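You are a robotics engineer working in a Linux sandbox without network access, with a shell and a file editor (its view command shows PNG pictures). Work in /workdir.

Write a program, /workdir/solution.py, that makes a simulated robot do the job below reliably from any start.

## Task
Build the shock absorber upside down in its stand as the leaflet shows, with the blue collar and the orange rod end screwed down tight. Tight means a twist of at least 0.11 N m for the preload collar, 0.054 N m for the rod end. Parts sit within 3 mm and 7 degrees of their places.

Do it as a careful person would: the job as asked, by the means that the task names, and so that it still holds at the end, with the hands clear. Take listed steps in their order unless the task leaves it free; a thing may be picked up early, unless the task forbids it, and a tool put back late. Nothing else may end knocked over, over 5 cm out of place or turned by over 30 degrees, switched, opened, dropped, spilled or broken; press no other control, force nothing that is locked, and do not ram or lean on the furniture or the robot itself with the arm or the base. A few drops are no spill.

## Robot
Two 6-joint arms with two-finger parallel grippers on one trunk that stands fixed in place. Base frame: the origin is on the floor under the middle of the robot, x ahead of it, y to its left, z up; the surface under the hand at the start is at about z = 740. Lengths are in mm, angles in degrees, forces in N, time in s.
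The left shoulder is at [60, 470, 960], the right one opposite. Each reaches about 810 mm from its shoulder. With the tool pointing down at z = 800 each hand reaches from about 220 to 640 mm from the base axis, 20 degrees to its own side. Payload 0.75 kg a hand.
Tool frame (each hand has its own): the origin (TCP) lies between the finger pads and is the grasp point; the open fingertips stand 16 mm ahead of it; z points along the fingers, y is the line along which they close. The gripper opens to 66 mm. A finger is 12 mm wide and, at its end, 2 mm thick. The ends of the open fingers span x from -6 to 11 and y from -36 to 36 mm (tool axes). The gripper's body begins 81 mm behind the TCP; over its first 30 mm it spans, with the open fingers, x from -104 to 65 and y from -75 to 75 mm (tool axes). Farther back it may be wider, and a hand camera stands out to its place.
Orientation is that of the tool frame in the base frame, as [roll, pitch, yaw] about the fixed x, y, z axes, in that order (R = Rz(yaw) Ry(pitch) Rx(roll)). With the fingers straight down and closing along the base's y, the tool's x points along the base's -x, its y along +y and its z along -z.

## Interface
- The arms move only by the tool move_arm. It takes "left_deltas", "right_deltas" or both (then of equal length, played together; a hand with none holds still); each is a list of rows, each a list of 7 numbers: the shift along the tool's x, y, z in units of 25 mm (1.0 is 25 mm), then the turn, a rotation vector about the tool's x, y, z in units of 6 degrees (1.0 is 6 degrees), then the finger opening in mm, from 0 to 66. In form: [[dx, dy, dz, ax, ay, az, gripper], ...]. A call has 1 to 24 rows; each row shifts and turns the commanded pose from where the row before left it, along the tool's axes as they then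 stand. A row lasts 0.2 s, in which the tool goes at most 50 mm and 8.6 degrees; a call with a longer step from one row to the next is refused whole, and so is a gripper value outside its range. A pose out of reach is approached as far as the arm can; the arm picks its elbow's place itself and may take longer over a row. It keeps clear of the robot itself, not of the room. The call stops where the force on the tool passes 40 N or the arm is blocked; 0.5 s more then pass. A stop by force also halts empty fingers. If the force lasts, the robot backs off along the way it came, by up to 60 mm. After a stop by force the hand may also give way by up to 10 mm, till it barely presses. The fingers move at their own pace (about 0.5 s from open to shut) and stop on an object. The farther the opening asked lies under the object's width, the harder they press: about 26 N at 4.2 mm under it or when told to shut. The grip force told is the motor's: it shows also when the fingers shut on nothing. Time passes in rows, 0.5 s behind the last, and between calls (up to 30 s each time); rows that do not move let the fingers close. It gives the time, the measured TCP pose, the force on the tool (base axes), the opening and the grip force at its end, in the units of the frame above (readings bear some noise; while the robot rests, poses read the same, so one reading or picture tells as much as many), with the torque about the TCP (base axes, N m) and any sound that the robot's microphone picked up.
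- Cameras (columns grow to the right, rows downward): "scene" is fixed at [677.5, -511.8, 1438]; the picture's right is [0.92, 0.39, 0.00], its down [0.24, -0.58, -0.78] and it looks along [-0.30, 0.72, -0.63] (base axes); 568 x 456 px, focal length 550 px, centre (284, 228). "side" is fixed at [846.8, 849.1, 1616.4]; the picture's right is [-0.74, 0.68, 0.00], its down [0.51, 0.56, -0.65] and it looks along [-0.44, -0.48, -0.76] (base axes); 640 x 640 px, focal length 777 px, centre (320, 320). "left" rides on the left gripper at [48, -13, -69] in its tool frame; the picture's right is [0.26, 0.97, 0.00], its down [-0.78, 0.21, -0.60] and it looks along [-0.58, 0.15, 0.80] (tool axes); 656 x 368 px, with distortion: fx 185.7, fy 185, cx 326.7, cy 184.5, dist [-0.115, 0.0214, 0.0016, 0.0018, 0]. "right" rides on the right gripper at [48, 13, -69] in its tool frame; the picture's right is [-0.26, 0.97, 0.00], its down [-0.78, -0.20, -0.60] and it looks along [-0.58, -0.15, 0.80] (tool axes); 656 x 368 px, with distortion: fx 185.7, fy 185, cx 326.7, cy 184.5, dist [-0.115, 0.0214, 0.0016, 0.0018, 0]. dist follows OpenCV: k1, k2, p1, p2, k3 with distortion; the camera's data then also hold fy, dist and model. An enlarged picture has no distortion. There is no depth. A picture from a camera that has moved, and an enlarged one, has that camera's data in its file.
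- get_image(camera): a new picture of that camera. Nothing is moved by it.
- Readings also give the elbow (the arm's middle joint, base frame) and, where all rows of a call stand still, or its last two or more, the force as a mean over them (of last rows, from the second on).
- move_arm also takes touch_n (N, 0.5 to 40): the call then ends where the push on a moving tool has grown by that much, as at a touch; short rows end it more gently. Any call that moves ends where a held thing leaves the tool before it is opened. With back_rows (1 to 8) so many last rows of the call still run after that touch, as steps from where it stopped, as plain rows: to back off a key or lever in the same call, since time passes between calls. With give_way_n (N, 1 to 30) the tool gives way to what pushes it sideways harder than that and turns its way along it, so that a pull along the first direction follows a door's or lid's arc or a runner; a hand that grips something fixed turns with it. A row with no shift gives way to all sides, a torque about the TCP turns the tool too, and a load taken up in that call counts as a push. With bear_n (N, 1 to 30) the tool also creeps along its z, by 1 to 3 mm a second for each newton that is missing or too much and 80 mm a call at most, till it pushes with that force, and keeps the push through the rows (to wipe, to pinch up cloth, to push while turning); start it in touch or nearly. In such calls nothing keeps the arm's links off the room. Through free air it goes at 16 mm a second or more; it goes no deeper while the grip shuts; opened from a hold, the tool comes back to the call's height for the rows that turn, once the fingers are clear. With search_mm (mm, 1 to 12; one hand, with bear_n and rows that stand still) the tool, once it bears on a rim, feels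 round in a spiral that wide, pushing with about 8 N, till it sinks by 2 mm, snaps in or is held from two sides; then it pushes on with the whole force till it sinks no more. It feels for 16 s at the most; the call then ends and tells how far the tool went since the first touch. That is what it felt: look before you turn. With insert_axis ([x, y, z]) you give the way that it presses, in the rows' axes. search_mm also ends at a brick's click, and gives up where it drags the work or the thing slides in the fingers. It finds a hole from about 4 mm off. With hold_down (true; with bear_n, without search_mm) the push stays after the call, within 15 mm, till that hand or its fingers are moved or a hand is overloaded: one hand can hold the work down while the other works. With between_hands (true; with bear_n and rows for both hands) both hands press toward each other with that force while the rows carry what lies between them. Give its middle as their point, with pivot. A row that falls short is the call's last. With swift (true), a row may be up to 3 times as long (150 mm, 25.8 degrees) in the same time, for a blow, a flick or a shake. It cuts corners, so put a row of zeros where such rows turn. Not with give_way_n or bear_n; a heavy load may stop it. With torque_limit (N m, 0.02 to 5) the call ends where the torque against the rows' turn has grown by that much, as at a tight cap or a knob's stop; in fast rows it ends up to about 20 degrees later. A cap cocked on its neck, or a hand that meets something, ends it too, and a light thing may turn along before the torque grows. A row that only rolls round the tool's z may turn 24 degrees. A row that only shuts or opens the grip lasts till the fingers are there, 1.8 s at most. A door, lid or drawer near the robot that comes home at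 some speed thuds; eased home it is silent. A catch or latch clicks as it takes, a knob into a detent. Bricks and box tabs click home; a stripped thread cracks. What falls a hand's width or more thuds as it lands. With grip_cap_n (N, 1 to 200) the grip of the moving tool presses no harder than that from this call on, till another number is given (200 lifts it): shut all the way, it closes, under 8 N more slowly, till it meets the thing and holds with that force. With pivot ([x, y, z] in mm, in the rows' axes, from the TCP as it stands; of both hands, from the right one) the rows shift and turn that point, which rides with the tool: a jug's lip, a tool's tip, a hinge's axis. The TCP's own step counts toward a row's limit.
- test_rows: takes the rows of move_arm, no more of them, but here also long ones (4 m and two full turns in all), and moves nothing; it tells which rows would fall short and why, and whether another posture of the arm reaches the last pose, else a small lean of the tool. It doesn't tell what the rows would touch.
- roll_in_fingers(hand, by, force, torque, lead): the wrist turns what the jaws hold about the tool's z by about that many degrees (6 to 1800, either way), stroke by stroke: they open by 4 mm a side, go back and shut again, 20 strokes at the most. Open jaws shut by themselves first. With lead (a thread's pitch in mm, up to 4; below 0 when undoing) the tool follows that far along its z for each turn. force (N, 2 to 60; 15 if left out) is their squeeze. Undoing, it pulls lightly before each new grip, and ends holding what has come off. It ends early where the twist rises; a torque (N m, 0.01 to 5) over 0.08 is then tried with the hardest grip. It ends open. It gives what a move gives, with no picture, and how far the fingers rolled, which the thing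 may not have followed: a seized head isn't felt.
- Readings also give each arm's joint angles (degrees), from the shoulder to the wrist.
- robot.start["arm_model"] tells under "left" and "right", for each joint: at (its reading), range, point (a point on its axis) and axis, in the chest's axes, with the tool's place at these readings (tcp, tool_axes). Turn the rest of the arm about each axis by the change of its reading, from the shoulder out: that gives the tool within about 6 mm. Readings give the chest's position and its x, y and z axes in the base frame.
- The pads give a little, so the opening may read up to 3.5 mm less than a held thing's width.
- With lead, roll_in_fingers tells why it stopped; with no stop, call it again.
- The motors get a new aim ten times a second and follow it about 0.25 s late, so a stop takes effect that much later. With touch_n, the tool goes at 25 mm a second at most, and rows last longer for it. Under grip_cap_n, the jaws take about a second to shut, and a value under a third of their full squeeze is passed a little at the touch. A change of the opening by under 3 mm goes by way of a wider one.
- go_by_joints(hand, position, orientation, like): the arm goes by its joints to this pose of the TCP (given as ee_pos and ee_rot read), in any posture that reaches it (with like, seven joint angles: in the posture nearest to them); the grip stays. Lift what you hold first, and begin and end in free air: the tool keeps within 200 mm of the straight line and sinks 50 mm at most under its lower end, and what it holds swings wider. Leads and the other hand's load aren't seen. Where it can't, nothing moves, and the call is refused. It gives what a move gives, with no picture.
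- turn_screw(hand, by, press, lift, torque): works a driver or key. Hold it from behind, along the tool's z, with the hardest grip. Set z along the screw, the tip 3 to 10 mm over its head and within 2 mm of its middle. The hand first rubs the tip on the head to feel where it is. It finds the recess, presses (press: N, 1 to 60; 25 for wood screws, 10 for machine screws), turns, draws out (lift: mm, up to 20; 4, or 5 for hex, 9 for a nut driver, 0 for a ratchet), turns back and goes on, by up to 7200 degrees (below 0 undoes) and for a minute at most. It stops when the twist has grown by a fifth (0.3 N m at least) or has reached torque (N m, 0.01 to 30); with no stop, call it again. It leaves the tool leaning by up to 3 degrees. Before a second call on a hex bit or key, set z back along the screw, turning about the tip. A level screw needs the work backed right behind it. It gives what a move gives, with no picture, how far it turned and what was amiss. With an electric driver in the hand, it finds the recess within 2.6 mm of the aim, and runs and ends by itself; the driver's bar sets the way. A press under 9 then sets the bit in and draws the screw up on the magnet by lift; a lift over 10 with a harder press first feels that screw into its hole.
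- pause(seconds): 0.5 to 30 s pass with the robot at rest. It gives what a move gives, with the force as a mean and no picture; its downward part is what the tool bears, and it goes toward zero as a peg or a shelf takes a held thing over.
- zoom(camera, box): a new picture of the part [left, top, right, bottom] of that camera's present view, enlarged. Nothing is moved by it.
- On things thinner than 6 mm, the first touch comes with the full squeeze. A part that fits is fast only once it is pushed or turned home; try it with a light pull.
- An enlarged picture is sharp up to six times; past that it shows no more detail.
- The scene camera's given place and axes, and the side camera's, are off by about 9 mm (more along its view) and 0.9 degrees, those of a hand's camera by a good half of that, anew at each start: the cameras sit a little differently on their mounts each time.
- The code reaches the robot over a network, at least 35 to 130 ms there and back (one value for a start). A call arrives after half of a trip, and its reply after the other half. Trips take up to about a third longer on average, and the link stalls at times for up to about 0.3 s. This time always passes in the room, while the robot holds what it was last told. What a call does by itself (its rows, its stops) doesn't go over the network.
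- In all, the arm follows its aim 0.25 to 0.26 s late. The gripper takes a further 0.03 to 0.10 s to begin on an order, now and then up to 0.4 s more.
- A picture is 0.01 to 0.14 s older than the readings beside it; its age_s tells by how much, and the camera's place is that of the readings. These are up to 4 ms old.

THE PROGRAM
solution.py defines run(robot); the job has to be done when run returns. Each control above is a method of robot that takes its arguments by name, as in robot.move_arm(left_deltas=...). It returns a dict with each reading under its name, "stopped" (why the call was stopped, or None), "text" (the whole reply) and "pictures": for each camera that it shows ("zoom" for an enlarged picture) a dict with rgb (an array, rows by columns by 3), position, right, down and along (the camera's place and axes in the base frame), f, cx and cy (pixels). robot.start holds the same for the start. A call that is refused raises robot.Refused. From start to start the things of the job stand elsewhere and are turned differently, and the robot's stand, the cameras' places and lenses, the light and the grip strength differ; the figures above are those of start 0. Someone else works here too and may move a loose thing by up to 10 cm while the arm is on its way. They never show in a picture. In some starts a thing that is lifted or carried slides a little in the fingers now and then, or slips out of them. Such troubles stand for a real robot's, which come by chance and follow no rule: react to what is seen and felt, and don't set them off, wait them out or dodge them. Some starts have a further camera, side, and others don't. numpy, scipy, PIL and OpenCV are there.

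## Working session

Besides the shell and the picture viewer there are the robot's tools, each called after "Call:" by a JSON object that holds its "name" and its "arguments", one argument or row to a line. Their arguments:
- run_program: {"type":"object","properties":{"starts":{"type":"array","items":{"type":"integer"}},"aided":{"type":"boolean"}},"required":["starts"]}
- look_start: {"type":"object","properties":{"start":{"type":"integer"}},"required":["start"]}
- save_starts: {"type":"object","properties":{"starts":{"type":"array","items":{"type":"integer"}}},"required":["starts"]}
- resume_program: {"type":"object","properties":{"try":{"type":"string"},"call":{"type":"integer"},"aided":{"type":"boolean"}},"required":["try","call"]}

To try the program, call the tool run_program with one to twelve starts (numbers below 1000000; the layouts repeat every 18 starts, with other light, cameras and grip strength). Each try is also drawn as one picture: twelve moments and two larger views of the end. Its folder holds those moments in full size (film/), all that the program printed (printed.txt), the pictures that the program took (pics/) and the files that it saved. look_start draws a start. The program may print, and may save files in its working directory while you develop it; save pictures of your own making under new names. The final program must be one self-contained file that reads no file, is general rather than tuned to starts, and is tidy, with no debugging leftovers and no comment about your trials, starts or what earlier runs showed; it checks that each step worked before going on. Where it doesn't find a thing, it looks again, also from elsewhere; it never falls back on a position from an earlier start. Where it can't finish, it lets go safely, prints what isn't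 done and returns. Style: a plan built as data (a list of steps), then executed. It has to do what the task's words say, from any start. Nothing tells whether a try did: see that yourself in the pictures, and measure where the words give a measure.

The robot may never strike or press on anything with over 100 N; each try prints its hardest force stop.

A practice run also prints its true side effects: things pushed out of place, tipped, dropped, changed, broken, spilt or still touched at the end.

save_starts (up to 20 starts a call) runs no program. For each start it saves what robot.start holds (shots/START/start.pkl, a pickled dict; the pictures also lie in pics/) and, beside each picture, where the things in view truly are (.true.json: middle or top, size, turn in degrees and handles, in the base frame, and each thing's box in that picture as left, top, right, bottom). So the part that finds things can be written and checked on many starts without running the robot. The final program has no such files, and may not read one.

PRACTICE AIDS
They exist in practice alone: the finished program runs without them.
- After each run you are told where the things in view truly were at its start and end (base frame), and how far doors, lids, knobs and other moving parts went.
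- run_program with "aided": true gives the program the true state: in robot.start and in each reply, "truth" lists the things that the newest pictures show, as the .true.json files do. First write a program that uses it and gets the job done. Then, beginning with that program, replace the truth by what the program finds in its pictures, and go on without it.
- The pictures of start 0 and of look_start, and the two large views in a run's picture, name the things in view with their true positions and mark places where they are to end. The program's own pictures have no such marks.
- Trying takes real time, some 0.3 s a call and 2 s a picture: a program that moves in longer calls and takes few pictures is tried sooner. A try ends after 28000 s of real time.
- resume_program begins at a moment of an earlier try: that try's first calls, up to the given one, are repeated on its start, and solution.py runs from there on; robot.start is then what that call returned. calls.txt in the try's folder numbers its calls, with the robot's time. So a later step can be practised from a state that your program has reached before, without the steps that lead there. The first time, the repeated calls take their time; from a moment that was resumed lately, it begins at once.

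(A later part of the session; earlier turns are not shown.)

```bash
cd /workdir; cat src/40_arm.py
```

```text
class Arm:
    """One arm: its calibration, its camera, and its motion through the play of its soft joints."""

    PLAY = np.array([0.15, 0.72, 0.38, 0.13, 0.17, 0.15])
    REACH = 597                 # from shoulder to wrist, with the elbow still a little bent
    HULL = np.vstack([np.linspace(*piece.corners[piece.edges.T], 6).reshape(-1, 3) for piece in gripper(45)])

    def __init__(self, robot, hand):
        self.robot, self.hand = robot, hand
        self.linkage = Linkage(robot.start, hand)
        self.side = np.sign(self.linkage.shoulder[1])
        self.lens = robot.start["pictures"][hand]
        self.told_mount = self.mount = inverse(read_pose(robot.start, hand)) @ camera_pose(self.lens)
        self.offsets = np.zeros(6)
        self.opening = 66.0
        self.load, self.load_pose = None, None
        self.snags = []         # tool poses that have given trouble
        self._read(robot.start)
        self.command, self.play = self.reading, np.zeros(6)

    def _read(self, reply):
        pose = read_pose(reply, self.hand)
        self.reading = self.linkage.angles(pose)
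        self.gap = reply[self.hand + "_finger_gap"]
        self.push = reply[self.hand + "_contact_force"][2]
        self.twist = -float(np.dot(reply[self.hand + "_ft_torque"], axis_of(pose)))

    @property
    def angles(self):
        return self.reading + self.offsets

    @property
    def pose(self):
        return self.linkage.pose(self.angles)

    def trim(self, rise):
        """Correct the calibration, the tool being so much higher than it was thought to be."""
        self.offsets = self.offsets + self.linkage.angles(shift(Z * rise) @ self.pose) - self.angles

    def distance(self, points):
        """How far points lie from the shoulder, seen from above."""
        return norm((points - self.linkage.shoulder)[..., :2])

    def trunk_gap(self, angles):
        """How far the hand stays from the zone round the robot's own platform, which it will not enter."""
        hull = carry(self.linkage.pose(angles - self.offsets), self.HULL)
        return np.maximum(hull[..., 0] - 188, hull[..., 2] - 848).min(-1)

    def strain(self, angles):
        """How awkward postures are; infinite for those that the arm cannot take."""
        q, poses = angles - self.offsets, self.linkage.pose(angles)
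        spare = np.minimum(q - self.linkage.low, self.linkage.high - q).min(-1)
        _, _, elbow, forearm, wrist, roll = np.moveaxis(q, -1, 0)
        cost = 3 * ramp(elbow, 45, 22) ** 2 + 3 * ramp(wrist, 40, 15) ** 2 + (forearm / 50) ** 2 + (roll / 150) ** 2
        cost += 3 * ramp(spare, 6, 2)
        for snag in self.snags:
            cost += 4 * (norm(origin(poses - snag)) < 50) * (norm(rotation_vector(poses @ inverse(snag))) < 25)
        return np.where((spare > 2) & (elbow > 15) & (wrist > 15) & (self.trunk_gap(angles) > 0), cost, np.inf)

    def stretch(self, poses):
        """The way from the shoulder to the wrist for tool poses."""
        return carry(poses, -Z * self.linkage.tool) - self.linkage.shoulder

    def raised(self, pose, height):
        """A pose lifted to a height, and drawn in as far as the arm's reach demands."""
        pose = shift(Z * max(0, height - origin(pose)[2])) @ pose
        stretch = self.stretch(pose)
        excess = norm(stretch[:2]) - np.sqrt(self.REACH ** 2 - stretch[2] ** 2)
        return shift(-unit(stretch * [1, 1, 0]) * max(0, excess)) @ pose

    def reaching(self, poses):
        """Upright tool poses, leant about the pads by the few degrees that the arm's reach may demand."""
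        stretch = self.stretch(poses)
        lean = np.clip(np.degrees((norm(stretch) - self.REACH) / self.linkage.tool), 0, 4)
        return turned_about(poses, carry(poses, Z * PAD_Z), unit(np.cross(stretch, Z)) * lean[..., None])

    def _send(self, commands, **options):
        """Play joint commands as rows. Gives the reason if the arm did not get to their end."""
        poses = self.linkage.pose(np.vstack([self.command, commands]))
        steps = inverse(poses[:-1]) @ poses[1:]
        rows = np.c_[origin(steps) / 25, rotation_vector(steps) / 6, np.full(len(steps), self.opening)].round(7)
        lag = self.command - self.reading
        for first in range(0, len(rows), 24):
            reply = self.robot.move_arm(**{self.hand + "_deltas": rows[first:first + 24].tolist()}, **options)
            self._read(reply)
            self.command = commands[min(first + 24, len(rows)) - 1]
            behind = norm(origin(self.linkage.pose(self.command) - read_pose(reply, self.hand)))
            if reply["stopped"] or "out of reach" in reply["text"] or behind > 45:
                self.command, self.play = self.reading, np.zeros(6)
                return reply["stopped"] or "it fell short"
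        self.play = self.play + self.command - self.reading - lag
        return None

    def follow(self, path):
        """Move through joint angles, leading each joint by its play."""
        start, last, play, commands = self.angles, self.angles, self.play, []
        for angles in path:
            moving = abs(angles - last) > 0.04
            play = np.where(moving, np.sign(angles - last) * self.PLAY, play)
            last = np.where(moving, angles, last)
            commands.append(self.command + angles - start + play - self.play)
        stopped = self._send(commands + commands[-1:] * 2)
        if stopped:
            if self.holds() or not self.load:
                self.snags.append(self.linkage.pose(path[-1]))
            raise Trouble(f"the {self.hand} arm was stopped: {stopped}")
        short = abs(path[-1] - start)[:5].max() < 3
        self.play = np.clip(play + short * (path[-1] - self.angles), -self.PLAY, self.PLAY)

    def move(self, goal, step=25.0):
        """Move the tool straight to a pose."""
        start = self.pose
        rows = max(norm(origin(goal) - origin(start)) / step, norm(rotation_vector(goal @ inverse(start))) / 6)
        self.follow(self.linkage.angles(between(start, goal, np.linspace(0, 1, int(rows) + 2)[1:])))

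    def rise(self, height, step=8.0):
        """Go straight up to a height; where the reach ends, lean a little and then draw in."""
        start = self.pose
        lifts = np.linspace(0, max(0, height - origin(start)[2]), int(abs(height - origin(start)[2]) / step) + 2)[1:]
        self.follow(self.linkage.angles(np.array([self.raised(self.reaching(shift(Z * lift) @ start), 0)
                                                  for lift in lifts])))

    def nudge(self, point, sideways, down=0.0):
        """Shift a point of the tool a little, sideways by the joints with least play. Gives how high it is left."""
        angles = self.linkage.angles(shift(-down * Z) @ self.pose)
        fine = np.eye(6)[[0, 4]]
        rates = (carry(self.linkage.pose(angles + 0.1 * fine), point) - carry(self.linkage.pose(angles), point)) * 10
        angles = angles + np.clip(np.linalg.solve(rates[:, :2].T, sideways[:2]), -1.5, 1.5) @ fine
        self.follow(np.linspace(self.angles, angles, 3 + int(abs(down) / 4))[1:])
        return (carry(self.pose, point) - carry(self.linkage.pose(angles), point))[2]

    def settle(self, goal, point, tolerance=1.0):
        """Correct until a point of the tool is where the pose goal has it."""
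        for _ in range(8):
            error = carry(goal, point) - carry(self.pose, point)
            if abs(error[2]) > 1.2 * tolerance or norm(error[:2]) > 3 * tolerance:
                self.move(goal, 4)
            elif norm(error[:2]) > tolerance:
                self.nudge(point, error)
            else:
                return

    def lower(self, point, line, height, step, tolerance):
        """Lower a point of the tool along the z axis of the pose line. Gives whether it got to the height."""
        pressed, waited = 0.0, 0
        for _ in range(60):
            here = carry(self.pose, point)
            error = origin(line) + axis_of(line) * (here - origin(line))[2] / axis_of(line)[2] - here
            aside = norm(error) > tolerance and waited < (5 if pressed < 2 else 2)
            stalled = pressed > np.interp(self.push, [7, 8, 13], [8, 2, 0.5])
            if stalled or (here[2] < height + 0.5 and not aside):
                break
            waited = waited + 1 if aside else 0
            down = 0.0 if aside else np.clip(here[2] - height, 1.2, step)
            pressed = max(0.0, pressed + self.nudge(point, error * (norm(error) > 0.4 * tolerance), down) - 0.1 * down)
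        play, reached = self.play, carry(self.pose, point)[2] < height + 1.5
        self.bear(min(self.push, 2))
        self.play = play
        return reached

    def drag(self, way):
        """Pull what the fingers hold along the bench, then take the strain off the arm."""
        goal, lag, play = shift(way) @ self.pose, self.command - self.reading, self.play
        for _ in range(6):
            if origin(goal - self.pose) @ unit(way) > 2:
                self.move(between(self.pose, goal, [0.7])[0], 4)
        self._send([self.reading + lag])
        self.play = play

    def bear(self, force):
        """Rest the tool on what is under it with so many N; each mm of aim adds about one."""
        for _ in range(4):
            missing = np.clip(force - self.push, -12, 8)
            if abs(missing) < 2:
                break
            self._send([self.linkage.angles(shift(-missing * Z) @ self.linkage.pose(self.command))])

    def roll(self, angle, rate, **options):
        """Turn the tool about its own axis, by rate degrees a row."""
        shares = np.linspace(0, 1, int(abs(angle) / rate) + 2)[1:]
        return self._send(self.command + np.outer(shares, np.eye(6)[5] * angle), **options)

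    def grip(self, opening):
        self.opening = float(np.clip(opening, 0, 66))
        self._send([self.command])

    def pinch(self, width):
        """Shut the fingers on a thing so wide, and anew if it has cocked between them."""
        self.grip(0)
        for _ in range(2):
            if self.gap > width - 0.75:
                self.grip(self.gap + 5)
                self.grip(0)

    def holds(self):
        """Whether the shut fingers stand as wide as their load is."""
        return self.load is not None and -3.8 < self.gap - HANDLING[self.load].width(inverse(self.load_pose)) < 1.2

    def blinds(self):
        return [(self.load.shape, self.pose @ self.load_pose)] if self.load else []

    def release(self, room=20.0):
        self.load = self.load_pose = None
        self.grip(self.gap + room)

    def view(self, box):
        picture = self.robot.zoom(camera=self.hand, box=[int(edge) for edge in box])["pictures"]["zoom"]
        return View(picture, self.pose @ self.mount, [(fingers(self.gap), self.pose)])

    def find_mount(self):
        """Find the camera's true pose on the hand from the outlines of the fingers."""
        sights = []
        for opening in (24, 45, 66):
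            self.grip(opening)
            view = self.view((207, 90, 447, 230))
            view.camera, view.blinds = np.eye(4), []
            sights.append((view, fingers(self.gap)))
        shifts = grid(range(-18, 19, 3), range(-18, 19, 3), range(-27, 28, 3))
        tool = inverse(self.told_mount)
        tool = shift(shifts[np.argmax(sum(view.likeness(shape, tool, shifts) for view, shape in sights))]) @ tool
        tool = fit(sights, tool, np.array([8, 8, 8, 0.7, 0.7, 0.7]), tool, 3)
        self.mount = inverse(tool)
        return np.mean([view.agreement(shape, tool) for view, shape in sights]) > 0.6

    def look(self, points, margin):
        """A view that takes in these points and so many mm around them."""
        around = (np.reshape(points, (-1, 1, 3)) + margin * np.vstack([np.eye(3), -np.eye(3)])).reshape(-1, 3)
        local = carry(inverse(self.pose @ self.mount), around)
        flat = local[:, :2] / np.maximum(local[:, 2:], 0.4 * norm(local)[:, None])
        squared = (flat ** 2).sum(1, keepdims=True)
        bent = flat * (1 + self.lens["dist"][0] * squared + self.lens["dist"][1] * squared ** 2)
        pixels = bent * self.lens["f"] + [self.lens["cx"], self.lens["cy"]]
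        size = np.array(self.lens["rgb"].shape[1::-1])
        low, high = np.clip([pixels.min(0), pixels.max(0)], 0, size)
        half = np.clip((high - low) / 2, 55, 170)
        middle = np.clip((low + high) / 2, half, size - half)
        return self.view(np.r_[middle - half, middle + half])


def calibrate(sightings):
    """Set the arms' joint offsets from sightings (arm, kind, tool pose, seen pose) of things flat on the bench."""
    arms = list(dict.fromkeys(sighting[0] for sighting in sightings))
    records = [(arm, kind, arm.linkage.angles(tool) - arm.offsets, inverse(tool) @ seen)
               for arm, kind, tool, seen in sightings]

    def residuals(x, scale):
        offsets = dict(zip(arms, x.reshape(-1, 6)))
        misfits = [x / 2.5]
        for landmark in dict.fromkeys(record[1] for record in records):
            poses = np.array([arm.linkage.pose(reading + offsets[arm]) @ local
                              for arm, kind, reading, local in records if kind is landmark])
            free = np.c_[origin(poses)[:, :2], 2 * wrap(yaw_of(poses) - yaw_of(poses[0]), 180)]
            known = np.c_[(origin(poses)[:, 2] - TABLE) / 2, 1.5 * np.degrees(axis_of(poses)[:, :2])]
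            misfits.append(2 * scale * softened(np.c_[free - free.mean(0), known], scale).ravel())
        return np.concatenate(misfits)

    x = np.concatenate([arm.offsets for arm in arms])
    for scale in (30, 4, 1):
        x = least_squares(residuals, x, args=(scale,), max_nfev=15).x
    for arm, offsets in zip(arms, x.reshape(-1, 6)):
        arm.offsets = offsets
```

```bash
cd /workdir/dev; export OMP_NUM_THREADS=1 OPENBLAS_NUM_THREADS=1; cat tail.py; python sum.py 028 2>&1 | cut -c1-200 | head -70
```

```text
# ======================= development only =======================
import pickle, time, traceback
np.set_printoptions(precision=1, suppress=True, linewidth=220)
cv2.setNumThreads(1)
class Log:
    def __init__(s, robot):
        s.r = robot; s.start = robot.start; s.Refused = robot.Refused; s.truth = {}; s.age = {}; s.log = []; s.ev = []; s.log.append(('start', {}, s.slim(robot.start))); s.t = 0
    def slim(s, r):
        for t in r.get('truth', []): s.truth[t['name']] = t; s.age[t['name']] = len(s.log)
        r = {k: v for k, v in r.items()}; r['real'] = time.time(); r['text'] = r['text'][:1800]
        r['pictures'] = {c: {k: (cv2.imencode('.jpg', v[..., ::-1], [1, 96, cv2.IMWRITE_JPEG_SAMPLING_FACTOR, cv2.IMWRITE_JPEG_SAMPLING_FACTOR_444])[1] if k == 'rgb' else v) for k, v in p.items()} for c, p in r.get('pictures', {}).items()}; return r
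    def __getattr__(s, n):
        def f(**k):
            if time.time() - T0 > LIMIT or len(TROUBLES) > MOST: raise SystemError('dev limit')
            r = getattr(s.r, n)(**k); s.log.append((n, k, s.slim(r))); s.t = r.get('time_s', s.t)
            x = [l for l in r['text'].split('\n') if n != 'zoom' and l and not l.startswith(('left_', 'right_', 'chest', 'time_s', 'left joints', 'right joints', 'truth', 'head pan'))]
            if x: say('   !!', ' / '.join(x)[:260])
            return r
        return f
def say(*a): print(f'{len(LOG.log)-1:4d}', *a)
TN = {'stand': 'shock stand', 'holder': 'shock parts holder'}
def versus(kind, pose):
    if pose is None: return 'none'
    t = LOG.truth.get(TN.get(kind.name, kind.name)); m = kind.middle(pose)
    s = f'{m} y{yaw_of(pose):.1f} t{angle_between(axis_of(pose), Z):.1f}'
    return s + (f" | err {m - t['centre']} y{t['yaw']:.0f} t{t['tilt']}{'' if LOG.age[t['name']] >= len(LOG.log)-2 else ' (old)'}" if t else '')
DEPTH = [0]
_spot, _refine, _view = spot, refine, Arm.view
def spot(view, kind, *a):
    DEPTH[0] += 1; r = _spot(view, kind, *a); DEPTH[0] -= 1; return r
def refine(view, kind, *a, **k):
    r = _refine(view, kind, *a, **k)
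    if not DEPTH[0]:
        say(f'      see {kind.name} {r[0]:.2f}', versus(kind, r[1]))
        LOG.ev.append(dict(call=view.call, kind=kind.name, merit=r[0], pose=r[1], camera=view.camera, args=a, kw=k, blinds=[(next((K.name for K in (STAND, *PARTS) if K.shape is sh), view.gap), P) for sh, P in view.blinds]))
    return r
def view_(self, box):
    v = _view(self, box); v.call = len(LOG.log) - 1; v.gap = self.gap; LOG.log[-1][2]['camera'] = v.camera; LOG.log[-1][2]['tool'] = self.pose; return v
Arm.view = view_
def trace(cls, name, after, before=None):
    f = getattr(cls, name)
    def g(self, *a, **k):
        if before: say(before(self, *a))
        r = f(self, *a, **k); x = after and after(self, r, *a)
        if x: say(x)
        return r
    setattr(cls, name, g)
TR = []
def _l(s, r, point, line, height, *a):
    x = f'      lower to {height:.1f} {r} ' + ' '.join(f'({p[0]:.1f},{p[1]:.1f},{p[2] + origin(line)[2] - height:.1f}|{F:.0f})' for P, F in TR for p in [carry(inverse(line) @ P, point)]); return x
_lower, _settle = Arm.lower, Arm.settle
def lower_(s, *a): TR.clear(); r = _lower(s, *a); say(_l(s, r, *a)); return r
def settle_(s, goal, point, *a):
    TR.clear(); TR.append((s.pose, 0)); _settle(s, goal, point, *a); say('      settle', *[carry(P, point) - carry(goal, point) for P, F in TR], f'ang {angle_between(axis_of(goal), axis_of(s.pose)):.1f} F{TR[-1][1]:.0f}')
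Arm.lower, Arm.settle = lower_, settle_
def _s(s, r, *a):
    e = LOG.log[-1][2]; TR.append((s.pose, e[s.hand + '_contact_force'][2])); e['qc'] = s.command; e['q'] = s.reading
trace(Arm, '_send', _s)
trace(Arm, 'grip', lambda s, r, o: f'      grip {s.hand} {o:.0f} -> {s.gap}' if o == 0 else '')
TW = []
trace(Arm, 'roll', lambda s, r, *a: TW.append(f'{s.angles[5]:.0f}:{s.twist:.2f}/{s.push:.0f}' + ('S' if r else '')))
def rel(kind):
    T = LOG.truth
    return f"rel {wrap(T[kind.name]['yaw'] - T['shock body']['yaw'])} z {T[kind.name]['centre'][2]} stand {T['shock stand']['yaw']}" if T else ''
trace(Job, 'leave', None, lambda s, a: f'    leave {a.load.name} ' + rel(a.load))
def _w(s, r, arm, h, *a): kind = COLLAR if h is HANDLING[COLLAR] else ROD_END; x = f'    wind {r} {s.turned[kind]:.0f} {rel(kind)} gap {arm.gap} ' + ' '.join(TW); TW.clear(); return x
trace(Job, 'pull_tight', _w)
trace(Job, 'choose_grasp', lambda s, g, k: f'    grasp {k.name} {g.cost:.1f} ' + (f'{g.arm.hand} direct={g.direct} lean {angle_between(axis_of(g.grip), -Z):.0f} q {g.arm.linkage.angles(g.place @ g.grip).round()}' if g.arm else ''))
trace(Job, 'recognise', lambda s, r, k, v: f'    recognise {k.name} {r} ' + versus(k, s.places.get(k)))
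trace(Job, 'examine_shaft', lambda s, r, a: f'      shaft tip off {carry(inverse(s.bench.seated(BODY)) @ s.places[BODY], Z * 115)} ' + versus(BODY, s.places[BODY]))
trace(Job, 'examine_load', lambda s, r, a: f'      in hand {carry(a.load_pose, Z * HANDLING[a.load].hold)} axis {np.degrees(axis_of(a.load_pose)[:2])} gap {a.gap}')
trace(Job, 'travel', lambda s, r, a, g: f'    travel {a.hand} {origin(g).round()} err {origin(a.pose) - origin(g)} q {a.angles.round()}')
for _n in ('set_down', 'insert'): trace(Job, _n, None, lambda s, a, _n=_n: f'  {_n} {a.load.name}')
_perform, _run = perform, run
def perform(robot, job, step):
    say(f'STEP {step.what}  t={LOG.t:.0f} real={time.time() - T0:.0f} cpu={time.process_time():.0f}'); r = _perform(robot, job, step)
    if step.action.__name__ == 'calibrate': say('offsets', *[(a.offsets * 10).round() / 10 for a in job.arms])
    return r and step.what != STOP_AFTER
def run(robot):
    global LOG, T0
    LOG = Log(robot); T0 = time.time()
    try: _run(LOG)
    except Exception: print(traceback.format_exc())
    finally: pickle.dump(LOG.log, open('log.pkl', 'wb')); pickle.dump(LOG.ev, open('ev.pkl', 'wb'))
_print = print
def print(*a):
    _print(*a, file=open('trace.txt', 'a'))
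    if not str(a[0])[:4].strip().isdigit(): _print(*a); TROUBLES.append(a)
STANDS = {0: [352.0, 237.0], 1: [459.0, 65.0], 2: [482.0, 187.0], 3: [375.0, 115.0], 4: [447.0, 132.0], 5: [487.0, 139.0], 6: [393.0, 208.0], 7: [467.0, 225.0], 8: [436.0, 225.0], 9: [502.0, 119.0], 10: [425.0, 242.0], 11: [363.0, 130.0], 12: [455.0, 183.0], 13: [465.0, 11.0], 14: [341.0, 84.0], 15: [413.0, 109.0], 16: [381.0, 127.0], 17: [346.0, 226.0]}
_travel = Job.travel
def travel_(s, arm, goal):
    if arm.load and 'truth' in LOG.start:
        t = next((t for l in LOG.log for t in l[2].get('truth', []) if t['name'] == 'shock stand'))
        layout = min(STANDS, key=lambda k: norm(np.array(STANDS[k]) - t['centre'][:2]))
        if FAKE.get(layout) is arm.load:
            del FAKE[layout]; path = s.bench.route(arm, goal); arm.follow(path[:max(1, int(len(path) * .4))]); say('   !! FAKE DROP', arm.load.name, origin(arm.pose))
            arm.grip(arm.gap + 10); arm.grip(0); raise Trouble('fake drop')
    _travel(s, arm, goal)
Job.travel = travel_
trace(Arm, 'trim', lambda s, r, d: f'      trim {s.hand} {d:.1f}')
trace(Arm, 'drag', lambda s, r, w: f'      drag {w} to {origin(s.pose)}', lambda s, w: f'      drag from {origin(s.pose)}')
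FAKE = {}
TROUBLES = []; LIMIT = 4200; MOST = 7
== 108 L0 real 2087 grip 21 cpu=147 [' [-0.6 -0.3  0.9  2.  -1.3  2.1] [ 0.   0.9 -0.5 -0.1  0.3 -1. ]']
    177    !! stops so far: 1, the hardest at 40 N / stopped in row 3 (left hand): the force on the tool passed its limit at 40 N (the readings are from after the stop); the
    177 TROUBLE put the preload collar on: the left arm was stopped: stopped in row 3 (left hand): the force on the 
    178    !! stops so far: 1, the hardest at 40 N
    179    !! stops so far: 1, the hardest at 40 N
    181    !! stops so far: 1, the hardest at 40 N
    182    !! stops so far: 1, the hardest at 40 N
    184    !! stops so far: 1, the hardest at 40 N
    185    !! stops so far: 1, the hardest at 40 N
    186    !! stops so far: 1, the hardest at 40 N
    188    !! stops so far: 1, the hardest at 40 N
    190    !! stops so far: 1, the hardest at 40 N
    192    !! stops so far: 1, the hardest at 40 N
    196    !! stops so far: 1, the hardest at 40 N
    197    !! stops so far: 1, the hardest at 40 N
    198    !! stops so far: 1, the hardest at 40 N
    199    !! stops so far: 1, the hardest at 40 N
    201    !! stops so far: 1, the hardest at 40 N
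    202    !! stops so far: 1, the hardest at 40 N
    203    !! stops so far: 1, the hardest at 40 N
    204    !! stops so far: 1, the hardest at 40 N
    205    !! stops so far: 1, the hardest at 40 N
    206    !! stops so far: 1, the hardest at 40 N
    207    !! stops so far: 1, the hardest at 40 N
    208    !! stops so far: 1, the hardest at 40 N
    209    !! stops so far: 1, the hardest at 40 N
    210    !! stops so far: 1, the hardest at 40 N
    211    !! stops so far: 1, the hardest at 40 N
    212    !! stops so far: 1, the hardest at 40 N
    213    !! stops so far: 1, the hardest at 40 N
    214    !! stops so far: 1, the hardest at 40 N
    215    !! stops so far: 1, the hardest at 40 N
    216    !! stops so far: 1, the hardest at 40 N
    218    !! stops so far: 1, the hardest at 40 N
    219    !! stops so far: 1, the hardest at 40 N
    220    !! stops so far: 1, the hardest at 40 N
    221    !! stops so far: 1, the hardest at 40 N
    224    !! stops so far: 1, the hardest at 40 N
    225    !! stops so far: 1, the hardest at 40 N
    227    !! stops so far: 1, the hardest at 40 N
    228    !! stops so far: 1, the hardest at 40 N
    231    !! stops so far: 1, the hardest at 40 N
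    232    !! stops so far: 1, the hardest at 40 N
    233    !! stops so far: 1, the hardest at 40 N
    234    !! stops so far: 1, the hardest at 40 N
    235    !! stops so far: 1, the hardest at 40 N
    236    !! stops so far: 1, the hardest at 40 N
    237    !! stops so far: 1, the hardest at 40 N
    240    !! stops so far: 1, the hardest at 40 N
    241    !! stops so far: 1, the hardest at 40 N
    242    !! stops so far: 1, the hardest at 40 N
    243    !! stops so far: 1, the hardest at 40 N
    244    !! stops so far: 1, the hardest at 40 N
    245    !! stops so far: 1, the hardest at 40 N
    248    !! stops so far: 1, the hardest at 40 N
    249    !! stops so far: 1, the hardest at 40 N
    250    !! stops so far: 1, the hardest at 40 N
    251    !! stops so far: 1, the hardest at 40 N
    252    !! stops so far: 1, the hardest at 40 N
    253    !! stops so far: 1, the hardest at 40 N
    254    !! stops so far: 1, the hardest at 40 N
    255    !! stops so far: 1, the hardest at 40 N
    256    !! stops so far: 1, the hardest at 40 N
    257    !! stops so far: 1, the hardest at 40 N
    260    !! stops so far: 1, the hardest at 40 N
    261    !! stops so far: 1, the hardest at 40 N
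    262    !! stops so far: 1, the hardest at 40 N
    263    !! stops so far: 1, the hardest at 40 N
    264    !! stops so far: 1, the hardest at 40 N
    265    !! stops so far: 1, the hardest at 40 N
```

```bash
cd /workdir/dev; export OMP_NUM_THREADS=1 OPENBLAS_NUM_THREADS=1; sed -i "s/'truth', 'head pan'))/'truth', 'head pan', 'stops so far'))/" tail.py; sed -i '/!! stops so far: 1, the hardest at 40 N$/d' ../runs/028_start108/trace.txt; python sum.py 028 2>&1 | cut -c1-170 | head -80
```

```text
== 108 L0 real 2087 grip 21 cpu=147 [' [-0.6 -0.3  0.9  2.  -1.3  2.1] [ 0.   0.9 -0.5 -0.1  0.3 -1. ]']
    177    !! stops so far: 1, the hardest at 40 N / stopped in row 3 (left hand): the force on the tool passed its limit at 40 N (the readings are from after the stop); 
    177 TROUBLE put the preload collar on: the left arm was stopped: stopped in row 3 (left hand): the force on the 
    593 TROUBLE put the rod end on: the rod end has moved
    preload collar short by 1.0 stand 151.0 gap 29.6 -152:-0.03/-3 -144:0.07/10 -137:0.19/10 -134:0.28/16 -131:0.30/16
    rod end short by -1.0 95:-0.02/6 103:0.03/6 111:-0.02/6 119:0.01/6 126:0.05/5 134:0.07/4 142:0.07/6 149:0.20/3 152:0.25/12
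== 110 L2 real 1474 grip 34 cpu=236 [' [-0.5  0.3 -0.3  2.4  2.5 -3.3] [ 1.   0.6 -0.7 -1.8  1.4 -1.5]']
    133 TROUBLE put the preload collar on: the preload collar is not where it was
    211 TROUBLE put the preload collar on: the preload collar is not where it was
    254 TROUBLE put the preload collar on: the preload collar is not where it was
    297 TROUBLE put the preload collar on: the preload collar is not where it was
    340 TROUBLE put the preload collar on: the preload collar is not where it was
    383 TROUBLE put the preload collar on: the preload collar is not where it was
    384 TROUBLE Not done: put the preload collar on; screw the preload collar tight; put the bump stop on; put the c
== 111 L3 real 3815 grip 34 cpu=407 [' [ 1.7 -0.9  1.5 -4.2 -0.6  0.3] [ 0.6  0.1 -0.1 -1.2 -0.1 -2.7]']
    312    !! stopped in row 6 (right hand): the held thing left the tool; the commanded pose is now the measured one
    312 TROUBLE put the shock body into the stand: the right arm was stopped: stopped in row 6 (right hand): the hel
    444    !! stopped in row 4 (right hand): the held thing left the tool; the commanded pose is now the measured one
    444 TROUBLE put the shock body into the stand: the right arm was stopped: stopped in row 4 (right hand): the hel
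    762    !! right hand out of reach, approached as far as the arm can: row 1 (row 1: joint 2 at its end (1 is at the shoulder); short by 3.0 mm and 0.0 degrees)
    762 TROUBLE put the shock body into the stand: the right arm was stopped: it fell short
    983    !! right hand out of reach, approached as far as the arm can: row 2 (row 2: joint 2 at its end (1 is at the shoulder); short by 4.0 mm and 0.0 degrees)
    983 TROUBLE put the shock body into the stand: the right arm was stopped: it fell short
   1168    !! right hand out of reach, approached as far as the arm can: row 3 (row 3: joint 2 at its end (1 is at the shoulder); short by 3.0 mm and 0.0 degrees)
   1168 TROUBLE put the shock body into the stand: the right arm was stopped: it fell short
   1367    !! right hand out of reach, approached as far as the arm can: row 1 (row 1: joint 2 at its end (1 is at the shoulder); short by 4.0 mm and 0.0 degrees)
   1367 TROUBLE put the shock body into the stand: the right arm was stopped: it fell short
   1380 TROUBLE Not done: put the shock body into the stand; put the preload collar on; screw the preload collar tig
    MOVED shock body 157 [376.0, 111.0, 796.0] -> 158 [311.0, 82.0, 753.0] 89
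    MOVED shock body 158 [311.0, 82.0, 753.0] -> 159 [273.0, 62.0, 750.0] 93
== 112 L4 real 1760 grip 34 cpu=123 [' [-0.3 -0.7  1.3  2.2  0.2  2.5] [-0.5 -0.1 -0.1  3.   0.   1.9]']
     89 TROUBLE bring the stand within reach: the stand is not where it was
    528 TROUBLE put the rod end on: the rod end does not go into its place
    preload collar short by 0.0 -140:0.10/14 -132:0.19/11 -129:0.25/14 -126:0.25/14 -123:0.27/13 -120:0.26/11 -118:0.29/16 -114:0.22/16 -112:0.40/18
    rod end short by -1.0 95:0.01/5 103:0.02/7 111:-0.01/6 119:0.03/6 127:0.07/6 135:0.10/5 138:0.11/7 141:0.15/8 143:0.29/6
    MOVED shock stand 86 [447.0, 132.0, 755.0] -> 87 [410.0, 82.0, 755.0] 0
== 113 L5 real 1744 grip 29 cpu=117 [' [-0.4 -0.1  0.3  3.3  0.6 -1.7] [ 1.   1.6 -2.5 -1.   0.5  2.5]']
    665 TROUBLE look the finished shock over: the rod end is not seen in its place
    668 TROUBLE look the finished shock over: the rod end is not seen in its place
    668 TROUBLE Not done: look the finished shock over; take the hands clear
    preload collar short by -1.0 41:0.13/15 44:0.21/17 46:0.20/17 49:0.23/17 52:0.27/18 55:0.17/13 58:0.24/17 60:0.37/17 63:0.35/15
    rod end short by -1.0 71:0.02/2 79:0.06/10 86:0.11/12 89:0.11/8 92:0.13/12 95:0.11/8 98:0.16/9 101:0.20/10 103:0.36/12
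== 114 L6 real 1621 grip 34 cpu=112 [' [-1.4  0.2  0.3  2.2 -2.3 -0.7] [ 0.5 -0.2  0.8 -1.6 -0.1  3.4]']
    preload collar short by 0.0 -35:0.15/14 -32:0.16/14 -29:0.22/13 -26:0.25/14 -24:0.22/14 -21:0.27/15 -18:0.26/14 -16:0.36/11 -13:0.45/16
    rod end short by -1.0 105:-0.01/9 113:0.07/8 121:0.10/8 124:0.09/10 127:0.06/10 135:0.13/7 137:0.16/10 140:0.17/10 143:0.32/11
== 116 L8 real 1962 grip 22 cpu=152 [' [-1.2 -0.4  1.1  4.7 -0.8 -2.1] [-0.3  0.2 -0.3  2.1 -0.6  0.9]']
    preload collar short by 0.0 z 785.0 stand -63.0 gap 28.7 -140:0.00/-0 -134:0.30/19 -132:0.51/17
    rod end short by -2.0 106:0.02/7 114:-0.02/4 122:0.02/10 130:0.10/8 133:0.05/8 141:0.10/10 143:0.11/8 146:0.23/8 148:0.32/5
== 118 L10 real 1601 grip 29 cpu=112 [' [ 0.1 -0.4  0.6  0.1  2.7  7. ] [-0.8 -1.   1.7  3.4  1.1  0.5]']
    preload collar short by -1.0 -15:0.03/14 -7:0.03/13 1:0.13/13 8:0.09/14 16:0.20/13 19:0.20/13 22:0.18/14 24:0.34/12 27:0.40/10
    rod end short by 0.0 112:0.02/5 120:-0.00/7 128:0.06/7 136:0.10/6 139:0.12/9 141:0.16/6 144:0.16/10 148:0.14/5 149:0.30/10
== 119 L11 real 2295 grip 23 cpu=173 [' [-0.2  0.2 -0.2 -0.3 -1.3 -0.8] [ 2.4  0.4 -0.1 -6.9 -1.5  1.3]']
    184 TROUBLE put the preload collar on: the preload collar is not where it was
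    preload collar short by 0.0 -2:0.04/16 5:0.06/17 13:0.14/14 21:0.21/15 24:0.20/18 27:0.21/15 30:0.28/17 32:0.32/9 35:0.34/13
    rod end short by -2.0 875.0 stand -126.0 gap 7.6 -13:-0.01/0 -7:0.17/4 -5:0.22/9 -3:0.39/8
    MOVED preload collar 181 [319.0, 7.0, 744.0] -> 182 [400.0, 29.0, 744.0] 0
== 121 L13 real 1980 grip 27 cpu=131 [' [ 0.2 -0.4  0.4 -2.7 -1.9 -0.8] [-0.2 -0.2  0.5 -1.2  1.3 -0.1]']
    preload collar short by -1.0 -161:-0.02/0 -155:0.14/16 -153:0.19/13 -150:0.27/14 -147:0.29/16 -144:0.27/16 -141:0.28/17 -139:0.35/16 -136:0.46/14
    rod end short by 0.0 -35:0.05/7 -27:0.03/8 -19:0.01/5 -11:0.09/4 -8:0.08/0 -0:0.13/6 3:0.12/4 6:0.07/4 13:0.31/3
== 122 L14 real 2175 grip 33 cpu=160 [' [ 0.6 -0.5  1.3  0.8 -0.3 -0.7] [ 0.9  0.3 -0.4  0.4 -2.8 -0.8]']
    preload collar short by 1.0 stand -85.0 gap 30.4 -95:0.01/0 -89:0.30/11 -86:0.24/16 -84:0.33/13 -81:0.29/11
    rod end short by 0.0 108:0.01/9 116:0.04/7 124:0.08/7 126:0.09/6 129:0.14/8 132:0.10/6 135:0.11/8 138:0.20/8 140:0.31/6
    MOVED spring seat 508 [350.0, -57.0, 746.0] -> 509 [388.0, 29.0, 746.0] 1
== 123 L15 real 1843 grip 34 cpu=143 [' [ 0.9 -0.5  0.7 -2.1  0.1  2.5] [-0.2  0.  -0.2  0.3  0.8 -5. ]']
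    389 TROUBLE put the spring seat on: the spring seat is not where it was
    preload collar short by -1.0 -22:0.05/14 -15:0.13/14 -12:0.11/13 -4:0.10/12 4:0.20/15 7:0.23/15 10:0.22/16 12:0.33/12 15:0.40/10
    rod end short by 0.0 107:-0.01/5 114:-0.01/10 122:0.06/12 130:0.16/6 133:0.09/9 136:0.13/10 139:0.13/9 142:0.12/9 144:0.32/9
    MOVED spring seat 386 [343.0, -189.0, 746.0] -> 387 [326.0, -125.0, 746.0] 0
```

```bash
cd /workdir; awk '$1>=10 && $1<=260' runs/028_start110/trace.txt | grep -v "travel\|see stand\|see holder" | cut -c1-220 | head -70; cat dev/ev.py
```

```text
  60 offsets [-0.5  0.3 -0.3  2.4  2.5 -3.3] [ 1.   0.6 -0.7 -1.8  1.4 -1.5]
  60 STEP find the things  t=92 real=159 cpu=13
  82     recognise stand True [475.5 190.  755. ] y114.3 t0.0 | err [-6.5  3.   0. ] y-66 t0
  82     recognise holder True [469.7 -11.9 750.5] y-94.1 t0.0 | err [-6.3  4.1 -0.5] y-94 t0
  82     recognise leaflet True [435.  514.1 872.5] y-89.5 t0.0 | err [-7.   9.1 -0.5] y-90 t0 (old)
  82     recognise shock body True [507.1  34.2 803.5] y89.6 t0.0 | err [-4.9  3.2 -0.5] y-94 t0
  82     recognise coil spring True [364.8   5.2 772. ] y97.1 t0.0 | err [-5.2  4.2  0. ] y-21 t0
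  82     recognise preload collar True [531.3 -51.6 749.7] y-2.5 t20.2 | err [-2.7  6.4 -0.3] y-67 t19
  82     recognise rod end True [379.5 -61.8 753.3] y84.6 t0.0 | err [-4.5  4.2  0.3] y83 t0
  82     recognise spring seat True [ 515.1 -189.2  748.8] y158.5 t20.5 | err [-3.9  4.8  2.8] y39 t0
  82     recognise bump stop True [ 444.6 -135.9  745.2] y11.9 t0.0 | err [-4.4  4.1  0.2] y140 t0
  82 STEP bring the stand within reach  t=131 real=371 cpu=46
  82 STEP put the shock body into the stand  t=131 real=371 cpu=46
  82     grasp shock body 1.8 left direct=True lean 20 q [-48. -24.  42.  13.  56. -38.]
  84       see shock body 0.83 [505.1  33.6 803.5] y89.6 t0.2 | err [-6.9  2.6 -0.5] y-94 t0
  85     grasp shock body 1.7 left direct=True lean 15 q [-45. -23.  37.   3.  61. -12.]
  88       see shock body 0.83 [504.9  33.6 803.7] y-94.3 t0.1 | err [-7.1  2.6 -0.3] y-94 t0
  89       settle [-2.4 -0.   9.8] [-0.1  1.5 -0.8] ang 0.2 F2
  91       settle [-1.5  1.   4.6] [ 0.1 -0.4 -0. ] ang 0.3 F1
  92       see shock body 0.83 [504.8  33.5 803.8] y-94.3 t0.3 | err [-7.2  2.5 -0.2] y-94 t0
  92       settle [ 0.3 -0.3 -0.2] ang 0.3 F0
  93       grip left 0 -> 18.6
  94       see shock body 0.82 [505.3  34.  804.1] y-94.3 t0.2 | err [-6.7  2.   0.1] y-94 t0
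  94       in hand [ 3.6  0.1 11.5] axis [-15.1  -0.1] gap 18.6
  94       trim left -0.1
  99       see shock body 0.87 [506.9  32.9 844. ] y-94.5 t0.5 | err [-7.1  1.9  1. ] y-95 t0
  99       in hand [ 3.6  0.1 11.5] axis [-15.1  -0.1] gap 18.6
  99   insert shock body
 102       see shock body 0.84 [498.5 185.9 852.6] y-66.2 t1.4 | err [-7.5  2.9  0.6] y-64 t1
 102       in hand [ 3.9  0.2 12.7] axis [-15.1  -0.1] gap 18.6
 106       lower to 775.6 True (0.5,0.4,3.1|1) (-0.1,0.1,0.1|1)
 107       see shock body 0.83 [474.7 189.4 833.2] y-65.6 t0.1 | err [-7.3  2.4  0.2] y-64 t0
 107       in hand [ 4.   0.1 12.7] axis [-15.2   0. ] gap 18.6
 110       lower to 766.6 True (-0.4,0.2,6.5|2) (-0.2,0.4,3.6|1) (-0.1,-0.1,0.4|2)
 111       lower to 761.6 True (-0.3,-0.6,-1.2|2)
 112       lower to 756.1 True (0.1,0.0,0.1|2)
 113       see shock body 0.82 [474.9 189.8 813.7] y-65.6 t0.3 | err [-7.1  2.8 -0.3] y-64 t0
 113       in hand [ 3.9  0.1 12.7] axis [-15.2   0. ] gap 18.6
 113     leave shock body rel 0.0 z 814.0 stand -66.0
 119       see shock body 0.89 [475.3 190.1 812.7] y114.3 t0.1 | err [-6.7  3.1 -0.3] y-64 t0
 119 STEP put the preload collar on  t=216 real=502 cpu=56
 119     grasp preload collar 23.1 right direct=False lean 35 q [  43.  -19.   39.   -5.   54. -146.]
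 125       see preload collar 0.86 [528.1 -51.5 745.9] y5.6 t162.1 | err [-5.9  5.5 -4.1] y-68 t20
 125     grasp preload collar 23.2 right direct=False lean 35 q [  44.  -20.   42.   -9.   51. -138.]
 128       see preload collar 0.79 [527.4 -51.7 746.8] y4.9 t161.9 | err [-6.6  5.3 -3.2] y-68 t20
 129       settle [-3.3  0.8 13.7] [-0.   0.2 -0.1] ang 0.4 F2
 131       settle [-1.1  0.1  4.4] [ 0.5 -0.2 -0.4] ang 0.2 F1
 132       see preload collar 0.29 [526.8 -51.9 746.8] y-4.6 t18.3 | err [-7.2  5.1 -3.2] y-68 t20
 133     recognise preload collar False [527.4 -51.7 749.2] y-4.3 t18.1 | err [-6.6  5.3 -0.8] y-68 t20
 141       see preload collar 0.25 [474.7 190.2 784.7] y114.3 t0.1 | err [-59.3 247.2  34.7] y-68 t20
 144       see preload collar 0.07 [474.6 192.7 796.4] y114.3 t0.1 | err [-59.4 249.7  46.4] y-68 t20
 147       see preload collar 0.29 [475.2 190.  782.3] y114.2 t0.1 | err [-58.8 247.   32.3] y-68 t20
 168     recognise coil spring True [364.9   6.  772. ] y56.3 t0.0 | err [-5.1  5.   0. ] y-21 t0
 168     recognise preload collar True [531.1 -50.2 749.8] y-3.4 t20.3 | err [-2.9  6.8 -0.2] y-68 t20
 168     recognise rod end True [379.1 -61.6 753.3] y85.2 t0.0 | err [-4.9  4.4  0.3] y83 t0
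 168     recognise spring seat True [ 514.6 -189.2  748.8] y157.6 t20.8 | err [-4.4  4.8  2.8] y39 t0
 168     recognise bump stop True [ 444.  -135.9  745.2] y-25.9 t0.0 | err [-5.   4.1  0.2] y140 t0
 168     grasp preload collar 22.5 right direct=False lean 30 q [  42.  -14.   28.   -1.   64. -148.]
 171       see preload collar 0.84 [527.6 -52.  744.9] y1.0 t15.1 | err [-6.4  5.  -5.1] y-68 t20
 171     grasp preload collar 22.5 right direct=False lean 30 q [  44.  -19.   39.   -7.   55. -142.]
 174       see preload collar 0.78 [527.3 -51.9 746.4] y0.8 t163.8 | err [-6.7  5.1 -3.6] y-68 t20
 176       settle [ 0.7  0.5 13.4] [1.9 0.2 4.5] [ 1.1 -0.7  0.4] ang 0.3 F3
 181       settle [-3.7 -1.1 -0.3] [-0.8 -0.  -4.3] [-0.3 -0.2 -2. ] [-0.9 -1.2 -4.7] [-0.5 -0.1 -0. ] ang 0.3 F-3
 182       see preload collar 0.41 [526.7 -52.1 746.9] y-9.3 t17.9 | err [-7.3  4.9 -3.1] y-68 t20
 183       settle [0.1 0.  1.8] [ 0.3 -0.5  0.8] ang 0.1 F-4
 184       grip right 0 -> 30.1
 185       see preload collar 0.20 [526.6 -53.3 747.3] y-5.0 t18.3 | err [-7.4  4.7 -2.7] y-68 t19
 185       see preload collar 0.20 [526.6 -53.3 747.4] y-5.0 t18.7 | err [-7.4  4.7 -2.6] y-68 t19
 185       in hand [ 1.6  0.  14.8] axis [28.7  0. ] gap 30.1
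 187       see preload collar 0.24 [527.  -53.  779.9] y-5.4 t18.5 | err [-8.   5.  -2.1] y-68 t19
from lib import *
ims=[];lab=[]
args=sys.argv[1:];N=int(os.environ.get('N',400));G=float(os.environ.get('G',.7))
for run,calls in zip(args[::2],args[1::2]):
    L=loadrun(run);E=events(run)
    for c in eval('['+calls+']'):
        es=[e for e in E if e['call']==c and e['pose'] is not None]
        if not es:
            v=view_at(L,c);ims.append(cv2.resize(v.bgr,(N,N)));lab.append(f'{run[9:]}:{c}');continue
        e=max(es,key=lambda e:e['merit']);v=view_at(L,c,e['blinds']);k=KINDS[e['kind']];P=e['pose']
        lk=v.likeness(k.shape,P,np.zeros((1,3)),1.2)[0]/k.contrast;ins=v.shows(carry(P,np.vstack([p.corners for p in k.shape if p.colour]))).mean()
        print(run,c,k.name,f"merit {e['merit']:.2f} agree {v.agreement(k.shape,P):.2f} like {lk:.2f} sight {ins:.2f}",v.size)
        ims.append(draw(v.bgr,v,[(k.shape,P)],G,crop=(k.middle(P),float(os.environ.get('Z',1.3))*np.hypot(k.radius,k.height/2)+5,N)));lab.append(f"{run[9:]}:{c} {e['merit']:.2f}")
montage(ims,min(len(ims),1600//N),N,'/workdir/v/a.jpg',lab)
```

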